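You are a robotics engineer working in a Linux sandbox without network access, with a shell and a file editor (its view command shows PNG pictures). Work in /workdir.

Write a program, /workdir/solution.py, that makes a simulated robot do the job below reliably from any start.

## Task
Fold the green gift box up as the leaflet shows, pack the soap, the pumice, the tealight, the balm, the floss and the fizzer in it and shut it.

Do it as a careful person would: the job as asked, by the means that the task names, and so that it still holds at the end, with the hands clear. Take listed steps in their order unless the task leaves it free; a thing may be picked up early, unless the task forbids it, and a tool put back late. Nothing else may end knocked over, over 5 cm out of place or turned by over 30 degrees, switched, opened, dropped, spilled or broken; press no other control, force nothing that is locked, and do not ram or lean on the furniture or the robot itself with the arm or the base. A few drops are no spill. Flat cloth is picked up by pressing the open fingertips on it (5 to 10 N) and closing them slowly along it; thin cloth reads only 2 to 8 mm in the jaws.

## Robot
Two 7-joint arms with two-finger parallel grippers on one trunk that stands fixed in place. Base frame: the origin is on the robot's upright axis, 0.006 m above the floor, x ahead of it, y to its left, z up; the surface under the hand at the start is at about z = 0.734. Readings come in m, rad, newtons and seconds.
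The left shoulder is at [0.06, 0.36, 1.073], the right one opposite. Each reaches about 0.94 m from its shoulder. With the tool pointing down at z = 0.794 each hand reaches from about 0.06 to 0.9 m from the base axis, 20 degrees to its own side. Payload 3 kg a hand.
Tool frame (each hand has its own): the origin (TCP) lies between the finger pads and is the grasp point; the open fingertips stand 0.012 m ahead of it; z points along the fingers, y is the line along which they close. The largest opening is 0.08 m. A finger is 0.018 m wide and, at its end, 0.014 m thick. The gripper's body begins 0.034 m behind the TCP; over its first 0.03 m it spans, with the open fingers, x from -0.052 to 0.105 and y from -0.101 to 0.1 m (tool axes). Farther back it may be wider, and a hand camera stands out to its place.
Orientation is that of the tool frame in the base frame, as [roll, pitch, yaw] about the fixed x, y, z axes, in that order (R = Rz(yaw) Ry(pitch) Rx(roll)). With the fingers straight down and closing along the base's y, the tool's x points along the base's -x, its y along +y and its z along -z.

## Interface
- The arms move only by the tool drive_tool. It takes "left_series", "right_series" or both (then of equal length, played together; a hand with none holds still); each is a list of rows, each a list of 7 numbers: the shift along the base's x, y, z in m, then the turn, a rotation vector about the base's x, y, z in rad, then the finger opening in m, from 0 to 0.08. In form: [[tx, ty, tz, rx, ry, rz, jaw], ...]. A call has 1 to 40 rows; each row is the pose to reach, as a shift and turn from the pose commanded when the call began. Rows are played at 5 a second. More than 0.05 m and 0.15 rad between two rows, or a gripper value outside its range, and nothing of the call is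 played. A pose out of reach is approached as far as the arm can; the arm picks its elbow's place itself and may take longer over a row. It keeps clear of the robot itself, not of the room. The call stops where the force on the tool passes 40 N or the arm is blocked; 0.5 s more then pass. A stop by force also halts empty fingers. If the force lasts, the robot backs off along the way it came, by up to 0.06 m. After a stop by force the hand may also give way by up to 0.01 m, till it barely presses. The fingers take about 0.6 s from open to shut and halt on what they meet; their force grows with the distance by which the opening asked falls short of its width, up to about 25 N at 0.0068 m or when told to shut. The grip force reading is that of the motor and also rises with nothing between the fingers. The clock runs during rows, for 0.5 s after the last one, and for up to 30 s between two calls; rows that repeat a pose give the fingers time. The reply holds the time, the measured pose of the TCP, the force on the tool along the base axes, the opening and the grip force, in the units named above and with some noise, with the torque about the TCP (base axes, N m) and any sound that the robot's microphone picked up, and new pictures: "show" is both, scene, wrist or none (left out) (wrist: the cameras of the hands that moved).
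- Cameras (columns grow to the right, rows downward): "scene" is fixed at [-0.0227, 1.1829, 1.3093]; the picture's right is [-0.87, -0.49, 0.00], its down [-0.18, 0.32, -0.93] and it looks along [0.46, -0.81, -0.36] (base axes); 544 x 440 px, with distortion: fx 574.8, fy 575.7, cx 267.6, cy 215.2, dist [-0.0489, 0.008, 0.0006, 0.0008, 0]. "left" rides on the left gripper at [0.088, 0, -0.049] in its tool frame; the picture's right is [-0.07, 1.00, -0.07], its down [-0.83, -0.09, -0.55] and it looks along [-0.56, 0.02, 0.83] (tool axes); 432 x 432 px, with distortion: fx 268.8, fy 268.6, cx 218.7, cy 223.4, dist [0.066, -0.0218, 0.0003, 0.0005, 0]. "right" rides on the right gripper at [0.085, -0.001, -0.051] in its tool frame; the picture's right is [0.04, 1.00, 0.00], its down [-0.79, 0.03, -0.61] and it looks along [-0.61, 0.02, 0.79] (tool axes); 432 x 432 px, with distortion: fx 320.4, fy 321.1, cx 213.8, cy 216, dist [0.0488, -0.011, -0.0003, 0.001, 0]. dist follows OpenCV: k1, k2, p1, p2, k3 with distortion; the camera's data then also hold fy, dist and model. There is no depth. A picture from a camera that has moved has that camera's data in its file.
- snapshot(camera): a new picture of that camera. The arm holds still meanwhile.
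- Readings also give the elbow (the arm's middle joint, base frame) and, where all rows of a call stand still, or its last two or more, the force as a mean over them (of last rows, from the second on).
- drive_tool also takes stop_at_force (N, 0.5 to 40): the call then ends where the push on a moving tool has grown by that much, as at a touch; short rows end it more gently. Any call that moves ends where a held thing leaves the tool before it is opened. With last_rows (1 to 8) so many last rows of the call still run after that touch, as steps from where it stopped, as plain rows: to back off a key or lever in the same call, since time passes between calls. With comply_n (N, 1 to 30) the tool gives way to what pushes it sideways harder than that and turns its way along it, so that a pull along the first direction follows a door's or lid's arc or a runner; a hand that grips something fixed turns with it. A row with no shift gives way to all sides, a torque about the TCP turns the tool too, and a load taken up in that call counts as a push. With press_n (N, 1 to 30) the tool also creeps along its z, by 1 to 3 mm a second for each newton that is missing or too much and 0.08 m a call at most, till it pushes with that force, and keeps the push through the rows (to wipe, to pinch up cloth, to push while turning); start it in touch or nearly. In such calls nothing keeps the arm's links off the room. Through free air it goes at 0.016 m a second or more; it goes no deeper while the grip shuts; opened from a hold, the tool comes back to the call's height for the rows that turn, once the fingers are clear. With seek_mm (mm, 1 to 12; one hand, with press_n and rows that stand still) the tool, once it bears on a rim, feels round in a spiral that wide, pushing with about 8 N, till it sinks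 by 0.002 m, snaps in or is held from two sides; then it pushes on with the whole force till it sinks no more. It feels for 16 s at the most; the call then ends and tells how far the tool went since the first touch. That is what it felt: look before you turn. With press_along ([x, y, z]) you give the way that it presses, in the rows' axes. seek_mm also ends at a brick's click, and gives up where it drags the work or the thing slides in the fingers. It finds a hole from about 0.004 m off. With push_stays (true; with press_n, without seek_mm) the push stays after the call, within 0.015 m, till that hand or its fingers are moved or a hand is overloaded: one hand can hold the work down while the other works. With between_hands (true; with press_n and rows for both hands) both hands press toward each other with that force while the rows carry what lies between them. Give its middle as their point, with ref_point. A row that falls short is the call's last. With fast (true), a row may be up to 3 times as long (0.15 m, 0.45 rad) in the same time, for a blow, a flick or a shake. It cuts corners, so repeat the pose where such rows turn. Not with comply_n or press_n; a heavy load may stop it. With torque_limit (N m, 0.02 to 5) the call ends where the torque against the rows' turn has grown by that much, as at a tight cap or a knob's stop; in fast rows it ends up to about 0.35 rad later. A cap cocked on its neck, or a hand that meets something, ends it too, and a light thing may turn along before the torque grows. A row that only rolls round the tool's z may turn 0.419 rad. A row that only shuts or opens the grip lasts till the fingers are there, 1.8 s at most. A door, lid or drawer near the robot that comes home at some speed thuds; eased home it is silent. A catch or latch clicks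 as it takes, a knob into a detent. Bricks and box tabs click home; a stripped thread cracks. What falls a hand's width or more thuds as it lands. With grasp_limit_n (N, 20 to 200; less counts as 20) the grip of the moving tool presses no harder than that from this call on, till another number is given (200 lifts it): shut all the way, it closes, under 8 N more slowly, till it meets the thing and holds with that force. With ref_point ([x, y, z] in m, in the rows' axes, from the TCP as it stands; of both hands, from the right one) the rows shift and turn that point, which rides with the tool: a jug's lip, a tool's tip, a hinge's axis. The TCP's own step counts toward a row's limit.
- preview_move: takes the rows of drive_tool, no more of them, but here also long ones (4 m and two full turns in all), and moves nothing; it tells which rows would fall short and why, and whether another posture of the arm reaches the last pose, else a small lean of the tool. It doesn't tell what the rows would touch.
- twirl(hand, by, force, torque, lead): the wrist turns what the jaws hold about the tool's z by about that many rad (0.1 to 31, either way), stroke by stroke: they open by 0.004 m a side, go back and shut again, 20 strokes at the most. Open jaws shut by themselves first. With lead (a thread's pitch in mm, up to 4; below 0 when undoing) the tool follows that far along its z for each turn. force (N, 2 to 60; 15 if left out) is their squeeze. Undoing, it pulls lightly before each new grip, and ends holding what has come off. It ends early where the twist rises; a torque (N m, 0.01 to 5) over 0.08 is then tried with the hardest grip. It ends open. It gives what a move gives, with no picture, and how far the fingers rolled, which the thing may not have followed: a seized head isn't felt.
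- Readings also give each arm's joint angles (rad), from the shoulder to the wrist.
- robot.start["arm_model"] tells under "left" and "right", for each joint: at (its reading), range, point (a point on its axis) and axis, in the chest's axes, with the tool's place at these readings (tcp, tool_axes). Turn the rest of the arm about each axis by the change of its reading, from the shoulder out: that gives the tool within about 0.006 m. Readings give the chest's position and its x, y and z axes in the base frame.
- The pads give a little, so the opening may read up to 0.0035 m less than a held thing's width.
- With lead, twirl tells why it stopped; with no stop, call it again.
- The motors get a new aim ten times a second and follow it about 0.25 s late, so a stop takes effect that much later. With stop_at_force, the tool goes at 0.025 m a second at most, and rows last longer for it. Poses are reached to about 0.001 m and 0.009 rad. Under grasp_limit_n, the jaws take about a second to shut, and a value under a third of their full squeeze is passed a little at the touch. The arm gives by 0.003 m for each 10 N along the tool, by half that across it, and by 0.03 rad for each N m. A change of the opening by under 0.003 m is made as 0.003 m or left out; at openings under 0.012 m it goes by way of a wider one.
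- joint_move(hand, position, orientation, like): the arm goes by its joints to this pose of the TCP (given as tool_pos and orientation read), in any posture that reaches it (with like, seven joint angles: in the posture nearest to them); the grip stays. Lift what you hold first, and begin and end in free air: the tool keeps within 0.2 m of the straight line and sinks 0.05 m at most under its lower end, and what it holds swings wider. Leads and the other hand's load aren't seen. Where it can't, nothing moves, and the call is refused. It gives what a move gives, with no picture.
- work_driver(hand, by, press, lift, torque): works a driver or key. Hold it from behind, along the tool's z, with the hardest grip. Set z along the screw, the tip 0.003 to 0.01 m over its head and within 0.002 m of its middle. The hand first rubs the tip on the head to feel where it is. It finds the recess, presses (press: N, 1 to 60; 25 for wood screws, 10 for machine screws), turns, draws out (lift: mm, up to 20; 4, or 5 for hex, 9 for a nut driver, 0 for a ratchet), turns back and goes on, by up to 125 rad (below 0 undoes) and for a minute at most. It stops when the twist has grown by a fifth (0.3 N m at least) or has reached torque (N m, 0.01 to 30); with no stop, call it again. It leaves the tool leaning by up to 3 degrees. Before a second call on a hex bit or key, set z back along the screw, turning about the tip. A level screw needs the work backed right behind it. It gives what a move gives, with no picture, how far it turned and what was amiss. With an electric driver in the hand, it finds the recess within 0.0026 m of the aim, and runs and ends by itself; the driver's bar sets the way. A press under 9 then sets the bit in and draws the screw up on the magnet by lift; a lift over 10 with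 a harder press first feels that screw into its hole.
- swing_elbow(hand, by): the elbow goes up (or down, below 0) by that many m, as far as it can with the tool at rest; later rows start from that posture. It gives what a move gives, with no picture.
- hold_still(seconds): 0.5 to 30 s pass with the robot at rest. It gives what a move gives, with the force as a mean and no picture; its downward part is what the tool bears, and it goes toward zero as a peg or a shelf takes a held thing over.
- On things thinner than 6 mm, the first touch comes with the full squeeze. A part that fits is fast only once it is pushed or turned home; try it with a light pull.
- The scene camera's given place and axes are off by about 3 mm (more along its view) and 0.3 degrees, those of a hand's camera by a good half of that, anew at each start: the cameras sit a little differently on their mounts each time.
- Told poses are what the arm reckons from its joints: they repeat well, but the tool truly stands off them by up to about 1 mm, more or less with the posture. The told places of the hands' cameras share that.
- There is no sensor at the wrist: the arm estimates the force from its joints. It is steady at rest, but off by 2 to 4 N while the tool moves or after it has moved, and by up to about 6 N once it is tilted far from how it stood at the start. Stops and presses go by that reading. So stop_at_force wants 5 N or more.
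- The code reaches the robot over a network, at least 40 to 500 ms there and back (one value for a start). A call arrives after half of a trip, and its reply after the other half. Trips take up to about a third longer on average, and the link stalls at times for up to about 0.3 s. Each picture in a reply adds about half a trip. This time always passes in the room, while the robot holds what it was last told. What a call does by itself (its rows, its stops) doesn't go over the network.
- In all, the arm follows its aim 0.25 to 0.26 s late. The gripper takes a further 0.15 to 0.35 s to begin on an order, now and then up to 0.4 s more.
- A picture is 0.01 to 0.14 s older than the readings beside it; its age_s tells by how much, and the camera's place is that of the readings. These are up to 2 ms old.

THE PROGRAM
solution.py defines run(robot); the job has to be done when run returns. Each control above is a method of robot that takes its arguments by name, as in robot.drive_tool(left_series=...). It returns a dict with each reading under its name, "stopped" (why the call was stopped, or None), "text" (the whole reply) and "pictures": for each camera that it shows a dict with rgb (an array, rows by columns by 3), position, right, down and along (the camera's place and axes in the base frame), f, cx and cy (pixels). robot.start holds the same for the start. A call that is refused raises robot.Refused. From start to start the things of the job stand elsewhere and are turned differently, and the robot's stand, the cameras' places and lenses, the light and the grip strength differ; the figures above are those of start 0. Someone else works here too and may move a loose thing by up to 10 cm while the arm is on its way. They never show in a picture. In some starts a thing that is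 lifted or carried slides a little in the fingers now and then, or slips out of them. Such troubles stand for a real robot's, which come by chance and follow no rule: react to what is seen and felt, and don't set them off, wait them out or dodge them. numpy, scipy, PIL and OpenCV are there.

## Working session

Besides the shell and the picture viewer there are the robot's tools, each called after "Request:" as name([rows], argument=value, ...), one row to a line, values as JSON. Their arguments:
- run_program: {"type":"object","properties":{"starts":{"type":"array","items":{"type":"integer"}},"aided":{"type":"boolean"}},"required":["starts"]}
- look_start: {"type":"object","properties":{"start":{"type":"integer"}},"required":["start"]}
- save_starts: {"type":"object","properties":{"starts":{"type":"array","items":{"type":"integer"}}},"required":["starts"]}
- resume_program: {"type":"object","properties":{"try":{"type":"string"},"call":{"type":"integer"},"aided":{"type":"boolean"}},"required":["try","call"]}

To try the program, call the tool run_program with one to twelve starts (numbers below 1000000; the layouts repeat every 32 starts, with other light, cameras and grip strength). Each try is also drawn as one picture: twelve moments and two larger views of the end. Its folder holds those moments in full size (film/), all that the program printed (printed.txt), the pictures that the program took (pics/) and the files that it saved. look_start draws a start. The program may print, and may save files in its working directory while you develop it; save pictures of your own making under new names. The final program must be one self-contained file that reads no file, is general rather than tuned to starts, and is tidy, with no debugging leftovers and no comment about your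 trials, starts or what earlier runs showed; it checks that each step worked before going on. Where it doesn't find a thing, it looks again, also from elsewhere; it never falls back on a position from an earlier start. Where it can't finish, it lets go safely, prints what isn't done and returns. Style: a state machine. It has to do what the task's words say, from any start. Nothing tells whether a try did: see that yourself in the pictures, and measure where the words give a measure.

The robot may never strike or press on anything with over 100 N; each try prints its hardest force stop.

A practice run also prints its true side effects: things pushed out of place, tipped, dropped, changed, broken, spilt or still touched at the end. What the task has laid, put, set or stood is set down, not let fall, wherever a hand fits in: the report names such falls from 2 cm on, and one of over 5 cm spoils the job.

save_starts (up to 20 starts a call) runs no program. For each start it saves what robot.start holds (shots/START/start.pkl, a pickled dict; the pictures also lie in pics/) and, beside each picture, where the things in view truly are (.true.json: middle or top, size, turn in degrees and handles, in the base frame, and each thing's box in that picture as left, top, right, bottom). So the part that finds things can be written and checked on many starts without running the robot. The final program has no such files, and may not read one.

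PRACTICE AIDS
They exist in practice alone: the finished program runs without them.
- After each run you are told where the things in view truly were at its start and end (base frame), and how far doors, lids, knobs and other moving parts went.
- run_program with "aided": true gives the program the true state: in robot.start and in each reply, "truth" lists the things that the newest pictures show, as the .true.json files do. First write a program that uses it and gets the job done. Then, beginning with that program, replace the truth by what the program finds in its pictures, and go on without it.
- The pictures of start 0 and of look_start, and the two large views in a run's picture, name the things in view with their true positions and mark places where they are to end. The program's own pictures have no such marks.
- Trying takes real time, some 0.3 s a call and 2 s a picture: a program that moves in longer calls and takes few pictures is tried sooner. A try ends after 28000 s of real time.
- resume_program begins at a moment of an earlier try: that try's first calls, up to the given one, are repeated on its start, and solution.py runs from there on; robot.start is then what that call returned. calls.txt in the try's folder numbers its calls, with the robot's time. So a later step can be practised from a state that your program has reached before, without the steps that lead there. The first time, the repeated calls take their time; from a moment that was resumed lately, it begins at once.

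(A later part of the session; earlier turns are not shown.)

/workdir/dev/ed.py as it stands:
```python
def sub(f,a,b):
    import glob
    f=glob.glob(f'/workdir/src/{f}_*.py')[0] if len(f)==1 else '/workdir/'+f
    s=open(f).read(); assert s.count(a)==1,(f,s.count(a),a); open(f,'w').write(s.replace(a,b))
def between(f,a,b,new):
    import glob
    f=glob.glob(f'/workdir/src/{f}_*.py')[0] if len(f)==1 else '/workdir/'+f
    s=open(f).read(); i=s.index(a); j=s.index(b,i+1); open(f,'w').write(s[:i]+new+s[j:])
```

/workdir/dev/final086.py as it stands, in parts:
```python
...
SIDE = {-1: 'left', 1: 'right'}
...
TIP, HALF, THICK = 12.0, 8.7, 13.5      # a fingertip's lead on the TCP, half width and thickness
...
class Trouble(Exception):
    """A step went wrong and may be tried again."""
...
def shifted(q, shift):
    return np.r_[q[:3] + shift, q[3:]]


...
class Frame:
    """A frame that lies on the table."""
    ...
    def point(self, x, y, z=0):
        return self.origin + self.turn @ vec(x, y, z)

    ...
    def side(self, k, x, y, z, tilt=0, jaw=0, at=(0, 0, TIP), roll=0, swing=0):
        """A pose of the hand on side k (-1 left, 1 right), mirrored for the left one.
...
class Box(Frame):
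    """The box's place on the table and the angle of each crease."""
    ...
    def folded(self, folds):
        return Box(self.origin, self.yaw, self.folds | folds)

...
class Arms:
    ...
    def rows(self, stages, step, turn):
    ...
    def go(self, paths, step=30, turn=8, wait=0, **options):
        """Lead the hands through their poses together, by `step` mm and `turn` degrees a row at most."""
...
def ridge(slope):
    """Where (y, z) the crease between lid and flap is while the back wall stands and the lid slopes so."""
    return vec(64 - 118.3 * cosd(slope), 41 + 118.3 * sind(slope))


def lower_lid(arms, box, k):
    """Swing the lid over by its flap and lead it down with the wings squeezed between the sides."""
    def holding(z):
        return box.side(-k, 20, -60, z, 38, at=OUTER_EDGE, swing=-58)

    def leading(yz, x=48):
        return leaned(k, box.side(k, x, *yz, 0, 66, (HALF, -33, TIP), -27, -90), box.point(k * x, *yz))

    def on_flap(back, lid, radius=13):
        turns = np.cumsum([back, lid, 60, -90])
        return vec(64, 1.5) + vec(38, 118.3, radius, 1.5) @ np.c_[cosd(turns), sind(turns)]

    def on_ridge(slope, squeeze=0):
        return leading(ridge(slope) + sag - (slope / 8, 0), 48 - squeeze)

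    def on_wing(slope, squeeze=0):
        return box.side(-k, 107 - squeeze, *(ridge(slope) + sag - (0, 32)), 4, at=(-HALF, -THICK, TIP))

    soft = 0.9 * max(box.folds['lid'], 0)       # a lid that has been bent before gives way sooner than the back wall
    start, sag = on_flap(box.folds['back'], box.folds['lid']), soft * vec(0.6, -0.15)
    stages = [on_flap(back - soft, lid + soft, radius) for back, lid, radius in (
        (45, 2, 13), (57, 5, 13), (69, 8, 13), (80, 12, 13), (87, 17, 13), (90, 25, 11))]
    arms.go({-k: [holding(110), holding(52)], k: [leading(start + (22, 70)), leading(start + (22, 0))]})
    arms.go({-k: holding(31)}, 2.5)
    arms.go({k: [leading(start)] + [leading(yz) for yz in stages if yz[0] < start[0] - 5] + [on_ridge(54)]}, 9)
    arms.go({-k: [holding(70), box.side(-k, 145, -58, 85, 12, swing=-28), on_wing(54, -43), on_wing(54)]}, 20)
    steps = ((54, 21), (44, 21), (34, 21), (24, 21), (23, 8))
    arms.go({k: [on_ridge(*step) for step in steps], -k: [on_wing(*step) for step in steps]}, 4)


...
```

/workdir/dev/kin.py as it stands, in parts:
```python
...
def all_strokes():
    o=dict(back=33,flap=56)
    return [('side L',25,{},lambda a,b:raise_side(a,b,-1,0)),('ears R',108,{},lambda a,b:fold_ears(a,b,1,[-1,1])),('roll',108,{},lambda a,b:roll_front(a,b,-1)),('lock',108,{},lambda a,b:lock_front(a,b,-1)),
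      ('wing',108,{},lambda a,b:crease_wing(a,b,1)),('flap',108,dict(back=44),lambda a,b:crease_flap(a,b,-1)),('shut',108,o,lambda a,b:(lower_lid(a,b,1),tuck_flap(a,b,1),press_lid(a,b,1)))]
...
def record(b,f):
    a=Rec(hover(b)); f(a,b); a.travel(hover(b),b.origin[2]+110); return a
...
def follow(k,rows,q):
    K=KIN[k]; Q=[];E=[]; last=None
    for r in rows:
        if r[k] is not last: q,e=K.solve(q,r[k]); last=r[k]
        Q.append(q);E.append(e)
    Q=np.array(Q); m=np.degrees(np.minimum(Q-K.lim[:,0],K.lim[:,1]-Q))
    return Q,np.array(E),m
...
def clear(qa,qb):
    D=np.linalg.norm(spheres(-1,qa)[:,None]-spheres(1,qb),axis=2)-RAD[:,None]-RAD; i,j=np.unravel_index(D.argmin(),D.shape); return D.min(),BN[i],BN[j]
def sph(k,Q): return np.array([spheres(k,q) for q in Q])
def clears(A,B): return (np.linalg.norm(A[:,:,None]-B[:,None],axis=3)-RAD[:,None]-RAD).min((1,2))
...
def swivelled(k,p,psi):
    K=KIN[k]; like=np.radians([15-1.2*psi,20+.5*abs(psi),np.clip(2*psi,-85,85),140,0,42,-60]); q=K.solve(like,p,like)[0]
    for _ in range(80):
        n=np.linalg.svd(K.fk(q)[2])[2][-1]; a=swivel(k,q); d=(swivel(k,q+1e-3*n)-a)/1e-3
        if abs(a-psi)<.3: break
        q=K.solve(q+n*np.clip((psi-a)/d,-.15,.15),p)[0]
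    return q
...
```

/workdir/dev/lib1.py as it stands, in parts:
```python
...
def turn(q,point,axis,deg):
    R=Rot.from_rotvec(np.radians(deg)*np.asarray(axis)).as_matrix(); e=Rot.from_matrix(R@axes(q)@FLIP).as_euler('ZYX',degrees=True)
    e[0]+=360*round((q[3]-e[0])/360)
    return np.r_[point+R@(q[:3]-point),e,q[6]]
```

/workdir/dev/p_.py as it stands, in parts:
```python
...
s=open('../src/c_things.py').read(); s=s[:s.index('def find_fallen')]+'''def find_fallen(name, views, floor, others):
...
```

```bash
cd /workdir; grep -H "passed its limit" runs/0{74,75,77,83,85}_*/log.txt | cut -c1-170; f=$(grep -l "shut_lid: stopped" runs/075_*/log.txt); echo $f; grep lower_lid $(dirname $f)/detail.txt | cut -c1-200 | head -6; echo; for f in runs/08{3,5}_*/detail.txt; do grep lower_lid $f | sed -n 4,5p | sed 's/ q\[[^]]*\]//g' | tr '\n' ' '; echo; done | cut -c1-220; sed -n 30,62p dev/kin.py; sed -n 80,95p dev/kin.py
```

```text
runs/075_start103/log.txt:shut_lid: stopped in row 15 (right hand): the force on the tool passed its limit at 57 N (the readings are from after the stop); the commanded p
runs/077_start103/log.txt:fold_front: stopped in row 3 (left hand): the force on the tool passed its limit at 40 N (the readings are from after the stop); the commanded p
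runs/083_start338/log.txt:raise_sides: stopped in row 6 (right hand): the force on the tool passed its limit at 40 N (the readings are from after the stop); the commanded
runs/075_start103/log.txt
427 lower_lid 975 |[0.1 0.3 0.1] F[-2  1  1] w65.9 q[-37, 65, 61, 103, -45, 37, 43] |[-0.2  0.5  0.1] F[-1  0 -1] w0.0 q[-37, 58, 67, 142, -138, 43, 97] 
428 lower_lid 976 |[-0.3  0.3  0.4] F[-2  1  1] w65.9 q[-37, 64, 61, 103, -45, 37, 43] |[-0.2  0.3  9.6] F[ 2 -1 29] w0.0 q[-36, 59, 65, 142, -140, 44, 98] 
429 lower_lid 977 |[-0.8 -0.2  1.1] F[-2  2  3] w66.2 q[-53, 41, 70, 146, -51, 15, 63] |[-0.3  0.4  9.4] F[ 2  0 29] w0.0 q[-36, 59, 65, 142, -140, 44, 98] 
430 lower_lid 978 |[-0.2 -0.1  0.6] F[-1  0  1] w66.2 q[-53, 41, 70, 146, -51, 16, 63] |[-0.4 -0.3 -0.2] F[-1  1 -1] w0.0 q[-46, 47, 73, 133, -61, 48, -26] 
431 lower_lid 980 |[-0.4 -0.1  0.7] F[-1  0  0] w65.9 q[-36, 37, 52, 147, -59, 3, 72] |[-0.5  0.5  0.4] F[-2  2  0] w0.0 q[-41, 48, 65, 137, -69, 41, -18] 
457 lower_lid 975 |[-1.1 -1.2 -2. ] F[-1  0 -1] w0.0 q[-38, 96, 80, 140, -134, 108, 119] |[-0.8  0.   0.6] F[-1  1 -2] w65.9 q[6, 81, 69, 53, -45, 60, -13] 

393 lower_lid 992 |[-0.4 -0.2  1. ] F[0 1 5] w66.1 |[-0.2  0.   0.3] F[ 1 -1  2] w0.0  394 lower_lid 994 |[ 0.5 -0.6  0.1] F[-1  1  2] w66.5 |[-0.   0.2  0.4] F[2 1 1] w0.0  
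429 lower_lid 992 |[-0.   0.1  0.7] F[-2  3  6] w66.1 |[-0.  -0.4  0.4] F[-2 -2  1] w0.0  430 lower_lid 994 |[-0.1  0.7  0.5] F[0 0 4] w66.0 |[-0.1 -0.3 -0.3] F[-2 -3  0] w0.0  
408 lower_lid 992 |[-1.1 -0.3  0.6] F[-1 -2  4] w66.0 |[-0.1 -0.1 -0.1] F[ 0  0 -1] w0.0  409 lower_lid 994 |[0.1 0.4 0.2] F[ 1 -1  1] w66.0 |[ 0.  -0.2  0.2] F[-1  1 -1] w0.0  
374 lower_lid 992 |[-0.9 -0.5  0.1] F[-3 -1  4] w66.0 |[-0.7 -0.   0.2] F[ 0 -1  1] w0.0  375 lower_lid 994 |[ 0.1 -0.6 -0. ] F[ 0 -1  1] w65.8 |[-0.5  0.2 -0.1] F[ 0  0 -1] w0.0  
460 lower_lid 992 |[ 0.1 -0.1 -0.1] F[0 1 0] w0.0 |[-0.1 -0.5  0.8] F[0 2 4] w66.3  461 lower_lid 994 |[-0.  -0.4  0.2] F[-1 -2  0] w0.0 |[ 0.4 -0.2  0.6] F[-1  2  2] w66.3  
487 lower_lid 992 |[ 0.6 -0.4 -0. ] F[-1  2  2] w0.0 |[-0.4 -0.6  1. ] F[0 2 4] w66.0  488 lower_lid 994 |[ 1.1 -0.4  0.4] F[0 2 2] w0.0 |[ 0.2 -1.2 -0.4] F[2 3 2] w65.7  
351 lower_lid 992 |[-0.4 -0.1  0.4] F[ 1 -1  0] w0.0 |[-1.  -0.2  0.9] F[1 1 4] w66.0  352 lower_lid 994 |[ 0.2 -0.4  0. ] F[-2  0  1] w0.0 |[-0.5 -0.7  0.3] F[1 1 0] w65.7  
364 lower_lid 992 |[-0.6  0.1  1. ] F[ 0 -1  6] w66.0 |[-0.2 -0.2  0.2] F[-1  0  1] w0.0  365 lower_lid 994 |[-0.3  0.1  0.1] F[4 0 0] w65.6 |[-0.3  0.3  0.2] F[ 0 -1  1] w0.0  
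371 lower_lid 992 |[-0.5 -0.4  0.4] F[-1  2  1] w0.0 |[-0.6 -0.4  1.3] F[-3  0  1] w65.9  372 lower_lid 994 |[ 0.  -0.1  0.5] F[0 1 1] w0.0 |[-0.6 -0.1  0.3] F[-1  2 -2] w65.6  
399 lower_lid 992 |[-0.7 -0.2  1.1] F[ 0 -2  4] w66.4 |[ 0.1 -0.4 -0.2] F[-2  0  1] w0.0  400 lower_lid 994 |[ 0.4 -0.   0.3] F[ 1 -3  3] w66.1 |[-0.2  0.1 -0. ] F[-1  0  0] w0.0  
374 lower_lid 997 |[-0.9  0.1  1.2] F[0 0 3] w66.3 |[-0.1  0.8  0.1] F[-1  0  0] w0.0  375 lower_lid 999 |[0.1 0.1 0.2] F[1 0 1] w66.0 |[-0.   0.1  0.4] F[-1  1  1] w0.0  
415 lower_lid 997 |[-0.2 -0.5  0.7] F[-2  0  3] w66.1 |[-0.3  0.1 -0.9] F[ 4 -1 -3] w0.0  416 lower_lid 999 |[-0.2 -0.2 -0.2] F[ 0  0 -2] w65.9 |[ 0.2 -0.  -0.3] F[ 2  0 -2] w0.0  
394 lower_lid 997 |[-0.5 -0.2  1.5] F[ 2 -1  3] w66.0 |[-0.2 -0.7 -0.3] F[0 0 0] w0.0  395 lower_lid 999 |[ 0.1 -0.2 -0.3] F[2 0 0] w65.7 |[ 0.1 -0.6  0.1] F[0 3 1] w0.0  
400 lower_lid 997 |[ 0.7 -0.1 -0.1] F[1 1 1] w0.0 |[-0.3 -0.2  0.7] F[-2 -2  4] w66.3  401 lower_lid 999 |[-0.3 -0.2 -0.1] F[ 3 -1  0] w0.0 |[ 0.   0.3 -0.3] F[0 0 0] w66.0  
421 lower_lid 997 |[0.7 0.4 0.1] F[0 1 0] w0.0 |[-0.7  0.4  0.7] F[0 1 3] w65.9  422 lower_lid 999 |[ 0.2 -0.4 -0.3] F[1 0 0] w0.0 |[-0.   0.2  0.1] F[0 1 0] w65.5  
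393 lower_lid 997 |[-0.4 -0.2 -0.3] F[-1 -1  2] w0.0 |[-0.2  0.5  1.3] F[-1 -2  3] w66.2  394 lower_lid 999 |[-0.3 -0.4  0.4] F[ 0 -2  1] w0.0 |[-0.5  0.3  0.2] F[-1 -1 -2] w66.0  
363 lower_lid 997 |[0.1 0.5 0.3] F[0 0 0] w0.0 |[-0.2  0.2  0.9] F[-2 -2  6] w65.8  364 lower_lid 999 |[ 0.3 -0.5  0.3] F[0 0 2] w0.0 |[-0.1  0.3  0.5] F[ 1 -1  4] w65.8  
374 lower_lid 997 |[-0.6  0.1 -0.3] F[-1  2  1] w0.0 |[-0.6 -0.5  1.1] F[-4  3  2] w65.7  375 lower_lid 999 |[-0.2 -0.5 -0.3] F[0 0 1] w0.0 |[-0.1 -0.6  0.6] F[-4  4 -2] w65.7  
387 lower_lid 997 |[-0.8 -0.6  0.7] F[2 1 4] w66.1 |[-0.3 -0.5  0.6] F[ 0  1 -1] w0.0  388 lower_lid 999 |[ 0.4 -0.7 -0.3] F[4 1 2] w65.7 |[-0.3 -0.4 -0.2] F[ 1 -1  0] w0.0  
442 lower_lid 997 |[-0.3 -0.2  0.2] F[ 1  1 -2] w0.0 |[-0.6  0.1  0.8] F[-1  2  5] w66.2  443 lower_lid 999 |[-0.5  0.1 -0. ] F[2 0 0] w0.0 |[ 0.3  0.6 -0.1] F[1 4 1] w66.0  
        return q,np.linalg.norm(e)
    def balls(s,q):
        p,R,J,P,A=s.fk(q); z=R[:,2]; w7=p-0.207*z; t=np.linspace(0,1,7)[:,None]
        return np.r_[P[3]+t*(P[4]-P[3]),[(P[4]+w7)/2,w7-0.02*z,w7+0.04*z,w7+0.09*z]]
ST=pickle.load(open('/workdir/shots/2/start.pkl','rb')); KIN={k:Kin(ST,h) for k,h in SIDE.items()}
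class Air(Arms):
    def __init__(s,aim,like):
        s.aim=dict(aim); s.sounds=''; s.q={k:KIN[k].solve(np.radians(like),aim[k],np.radians(like))[0] for k in SIDE}; s.log=[]
    def measured(s,k): return s.aim[k]
    def play(s,rows,options):
        for r in rows:
            e=0; dq=0
            if all(np.allclose(r[k][:6],s.aim[k][:6]) for k in r): s.aim.update(r); continue
            for k in r: q,ek=KIN[k].solve(s.q[k],r[k]); e=max(e,ek); dq=max(dq,np.abs(q-s.q[k]).max()); s.q[k]=q
            s.aim.update(r); a,b=(KIN[k].balls(s.q[k]) for k in SIDE); D=1000*np.linalg.norm(a[:,None]-b,axis=2)
            s.log.append((np.degrees([s.q[-1],s.q[1]]),e,np.degrees(dq),min(D[:8].min(),D[:,:8].min()),D[8:,8:].min()))
def hover(b):
    f=Frame(b.point(0,50),b.yaw); return {k:leaned(k,f.side(k,110,0,195,0,80),f.origin) for k in SIDE}
def all_strokes():
    o=dict(back=33,flap=56)
    return [('side L',25,{},lambda a,b:raise_side(a,b,-1,0)),('ears R',108,{},lambda a,b:fold_ears(a,b,1,[-1,1])),('roll',108,{},lambda a,b:roll_front(a,b,-1)),('lock',108,{},lambda a,b:lock_front(a,b,-1)),
      ('wing',108,{},lambda a,b:crease_wing(a,b,1)),('flap',108,dict(back=44),lambda a,b:crease_flap(a,b,-1)),('shut',108,o,lambda a,b:(lower_lid(a,b,1),tuck_flap(a,b,1),press_lid(a,b,1)))]
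def report(a):
    Q=np.array([l[0] for l in a.log]); lim=np.degrees(KIN[1].lim); m=np.minimum(Q-lim[:,0],lim[:,1]-Q).min((0,1)); r=np.array([l[1:] for l in a.log])
    return f"lim q{m.argmin()+1}:{m.min():3.0f} q6>{Q[...,5].min():3.0f} dq{r[:,1].max():3.0f} arm{r[:,2].min():4.0f} ax{r[:,3].min():4.0f}"+(' SHORT' if r[:,0].max()>2e-3 else '      ')
class Rec(Arms):
    def __init__(s,aim): s.aim=dict(aim); s.sounds=''; s.rows=[dict(aim)]; s.tags=['']
    def measured(s,k): return s.aim[k]
    def play(s,rows,options):
        import sys; f=sys._getframe(2)
        for r in rows:
            same=all(np.allclose(r[k][:6],s.aim[k][:6]) for k in r); s.aim.update(r)
            if not same: s.rows.append(dict(s.aim)); s.tags.append(f'{f.f_code.co_name}:{f.f_lineno-f.f_code.co_firstlineno}')
def cell(Q,E,m): return f"{'X' if E.max()>2e-3 else ' '}{m.min(0).argmin()+1}:{m.min():2.0f}/{np.degrees(np.abs(np.diff(Q,axis=0))).max():2.0f}"
RAD=np.array([60,55,55,32,30,30,50,50,50,45,45,45,45,45,30,30,30,30,30,30,20,20])
BN='elb f1 f2 bar1 bar2 bar3 w5 h1 h2 l6 top a1 a2 a3 hand hand hand hand hand grip cam cam'.split()
def spheres(k,q):
    p,R,J,P,A=KIN[k].fk(q); p=p*1000;P=P*1000; x,y,z=R.T; w7=p-207*z; f=A[4]*k; s=A[5]*k; W=P[4]; g=(x-k*y)/2**.5
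    return np.array([P[3],W-330*f,W-250*f,W-190*f+55*s,W-130*f+85*s,W-70*f+95*s,W,W+40*s,W+80*s,(W+w7)/2,w7-40*z,w7,w7+40*z,w7+80*z]+[p-68*z+u*y for u in(-75,-38,0,38,75)]+[w7+82*z+60*g,p-52*z+88*x,p-75*z+55*x])
def clear(qa,qb):
    D=np.linalg.norm(spheres(-1,qa)[:,None]-spheres(1,qb),axis=2)-RAD[:,None]-RAD; i,j=np.unravel_index(D.argmin(),D.shape); return D.min(),BN[i],BN[j]
def sph(k,Q): return np.array([spheres(k,q) for q in Q])
def clears(A,B): return (np.linalg.norm(A[:,:,None]-B[:,None],axis=3)-RAD[:,None]-RAD).min((1,2))
def swivel(k,q):
    p,R,J,P,A=KIN[k].fk(q); u=unit(p-.207*R[:,2]-P[0]); e=P[3]-P[0]; out=unit(np.cross(u,(0,0,k))); return np.degrees(np.arctan2(e@out,e@np.cross(out,u)*k))
def swivelled(k,p,psi):
    K=KIN[k]; like=np.radians([15-1.2*psi,20+.5*abs(psi),np.clip(2*psi,-85,85),140,0,42,-60]); q=K.solve(like,p,like)[0]
    for _ in range(80):
        n=np.linalg.svd(K.fk(q)[2])[2][-1]; a=swivel(k,q); d=(swivel(k,q+1e-3*n)-a)/1e-3
```

```bash
cd /workdir/dev; cat > k10.py <<'E'
from kin import *
import inspect,main
S={s[0]:s for s in all_strokes()}
def run(name,f,ex=400,yaw=0):
    _,depth,folds,_=S[name]; E=Frame((ex,0,745),-90+yaw); b=Box(E.point(0,depth),E.yaw).folded(folds); a=record(b,f)
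    Q={k:follow(k,a.rows,swivelled(k,a.rows[0][k],54))[0] for k in SIDE}; c=clears(sph(-1,Q[-1]),sph(1,Q[1])); o={}
    for i,t in enumerate(a.tags[:len(c)]):
        if t not in o or c[i]<o[t][0]: o[t]=(c[i],i)
    return ' '.join(f"{t}={v:.0f}{clear(Q[-1][i],Q[1][i])[1:]}".replace("'",'') for t,(v,i) in sorted(o.items(),key=lambda x:x[1])[:3])
for n in S: print(n,run(n,S[n][3]))
src=inspect.getsource(main.lower_lid)
for sq in (21,24,27):
    g=dict(main.__dict__); exec(src.replace(', 21)',f', {sq})'),g)
    for ex,yaw in ((335,0),(400,7),(400,-7),(490,0)): print(sq,ex,yaw,run('shut',lambda a,b:g['lower_lid'](a,b,1),ex,yaw))
E
python k10.py; sed -n '/shut_lid 425/,+3p' ../runs/075_start103/log.txt | cut -c1-200; grep -A3 "^431" ../runs/075_start103/detail.txt | sed 's/ q\[[^]]*\]//g'
```

```text
> shut_lid 425 t968  lower_lid -1 F 4 29 
shut_lid: stopped in row 15 (right hand): the force on the tool passed its limit at 57 N (the readings are from after the stop); the commanded pose is now the measured one
> shut_lid 436 t1006  tuck_flap -1 F 2 23 
  press_lid -1 F 2 4 
431 lower_lid 980 |[-0.4 -0.1  0.7] F[-1  0  0] w65.9 |[-0.5  0.5  0.4] F[-2  2  0] w0.0 
432 tuck_flap 998 |[0. 0. 0.] F[1 1 2] w65.9 |[0. 0. 0.] F[ 0  2 -3] w79.7 
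433 let_go 1589 |[-0.6 -1.  -0.8] F[ 0 -2  4] w69.9 |[ 0.6 -0.9 -0.3] F[-2  2 -1] w73.7 
434 let_go 1589 |[-0.5 -1.  -0.8] F[ 0 -2  4] w69.9 |[ 0.6 -1.  -0.3] F[-2  2 -1] w77.5 Traceback (most recent call last):
  File "/workdir/dev/k10.py", line 10, in <module>
    for n in S: print(n,run(n,S[n][3]))
                        ~~~^^^^^^^^^^^
  File "/workdir/dev/k10.py", line 5, in run
    _,depth,folds,_=S[name]; E=Frame((ex,0,745),-90+yaw); b=Box(E.point(0,depth),E.yaw).folded(folds); a=record(b,f)
                                                                                                         ~~~~~~^^^^^
  File "/workdir/dev/kin.py", line 64, in record
    a=Rec(hover(b)); f(a,b); a.travel(hover(b),b.origin[2]+110); return a
                     ~^^^^^
  File "/workdir/dev/kin.py", line 50, in <lambda>
    return [('side L',25,{},lambda a,b:raise_side(a,b,-1,0)),('ears R',108,{},lambda a,b:fold_ears(a,b,1,[-1,1])),('roll',108,{},lambda a,b:roll_front(a,b,-1)),('lock',108,{},lambda a,b:lock_front(a,b,-1)),
                                       ~~~~~~~~~~^^^^^^^^^^
  File "/workdir/dev/main.py", line 822, in raise_side
    arms.go({-k: [holding(60), holding(7)], k: [under(50, 60, tilt=12), under(50, 10)]}, 20)
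    ~~~~~~~^^^^^^^^^^^^^^^^^^^^^^^^^^^^^^^^^^^^^^^^^^^^^^^^^^^^^^^^^^^^^^^^^^^^^^^^^^^^^^^^^
  File "/workdir/dev/main.py", line 696, in go
    rows = self.rows([{k: path[min(i, len(path) - 1)] for k, path in paths.items()}
                      for i in range(max(map(len, paths.values())) + wait)], step, turn)
TypeError: 'list' object is not callable
```

```bash
cd /workdir/dev; sed -i 's/s\.rows=\[/s.rec=[/; s/s\.rows\.append/s.rec.append/' kin.py; sed -i 's/a\.rows/a.rec/g' k10.py; python k10.py
```

```text
side L raise_side:18=76(a3, a3) raise_side:19=79(a3, a3) raise_side:20=96(hand, a3)
ears R fold_ears:17=50(a3, hand) fold_ears:18=50(a3, hand) fold_ears:13=58(a3, hand)
roll roll_front:39=52(hand, hand) roll_front:37=52(hand, a3) travel:2=53(hand, hand)
lock travel:2=92(a3, a3) lock_front:10=92(a3, a3) lock_front:9=94(a3, a3)
wing crease_wing:22=56(a3, hand) crease_wing:23=56(a3, hand) crease_wing:24=76(a2, hand)
flap crease_flap:10=93(hand, hand) crease_flap:11=94(hand, hand) travel:2=113(hand, hand)
shut tuck_flap:13=38(h2, hand) tuck_flap:14=46(h2, a1) tuck_flap:15=46(h2, a1)
21 335 0 lower_lid:25=54(hand, cam) lower_lid:27=56(a3, hand) lower_lid:24=75(hand, cam)
21 400 7 lower_lid:25=54(hand, cam) lower_lid:27=56(a3, hand) lower_lid:24=75(hand, cam)
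21 400 -7 lower_lid:25=54(hand, cam) lower_lid:27=56(a3, hand) lower_lid:24=75(hand, cam)
21 490 0 lower_lid:25=54(hand, cam) lower_lid:27=56(a3, hand) lower_lid:24=75(hand, cam)
24 335 0 lower_lid:27=51(a3, hand) lower_lid:25=54(hand, cam) lower_lid:24=75(hand, cam)
24 400 7 lower_lid:27=51(a3, hand) lower_lid:25=54(hand, cam) lower_lid:24=75(hand, cam)
24 400 -7 lower_lid:27=51(a3, hand) lower_lid:25=54(hand, cam) lower_lid:24=75(hand, cam)
24 490 0 lower_lid:27=51(a3, hand) lower_lid:25=54(hand, cam) lower_lid:24=75(hand, cam)
27 335 0 lower_lid:27=45(a3, hand) lower_lid:25=54(hand, cam) lower_lid:24=75(hand, cam)
27 400 7 lower_lid:27=45(a3, hand) lower_lid:25=54(hand, cam) lower_lid:24=75(hand, cam)
27 400 -7 lower_lid:27=45(a3, hand) lower_lid:25=54(hand, cam) lower_lid:24=75(hand, cam)
27 490 0 lower_lid:27=45(a3, hand) lower_lid:25=54(hand, cam) lower_lid:24=75(hand, cam)
```

```bash
cd /workdir/dev; python - <<'E'
from ed import *
sub('e',"""        return box.side(-k, 107 - squeeze, *(ridge(slope) + sag - (0, 32)), 4, at=(-HALF, -THICK, TIP))

""","""        return box.side(-k, 107 - squeeze, *(ridge(slope) + sag - (0, 32)), 4, at=(-HALF, -THICK, TIP))

    def squeezing(squeeze, *slopes):
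        return {k: [on_ridge(slope, squeeze) for slope in slopes], -k: [on_wing(slope, squeeze) for slope in slopes]}

""")
sub('e',"""    steps = ((54, 21), (44, 21), (34, 21), (24, 21), (23, 8))
    arms.go({k: [on_ridge(*step) for step in steps], -k: [on_wing(*step) for step in steps]}, 4)
""","""    for squeeze in (24, 27):
        arms.go(squeezing(squeeze, 54), 4)
        with suppress(Trouble):                 # a wing that stands on a side's edge stops the way down
            arms.go(squeezing(squeeze, 44, 34, 23.5), 4, stop_at_force=12)
            break
    arms.go({hand: shifted(q, hand * (squeeze - 8) * box.turn[:, 0]) for hand, q in arms.aim.items()}, 4)
    if arms.aim[k][2] > on_ridge(28)[2]:
        raise Trouble("the lid doesn't go down")
""")
E
cd ..; dev/use "film=('lower_lid',)"; cat solution.py
```

```text
import sys; sys.path.insert(0,'/workdir/dev')
import shim
def run(robot): shim.run(robot,film=('lower_lid',))
```

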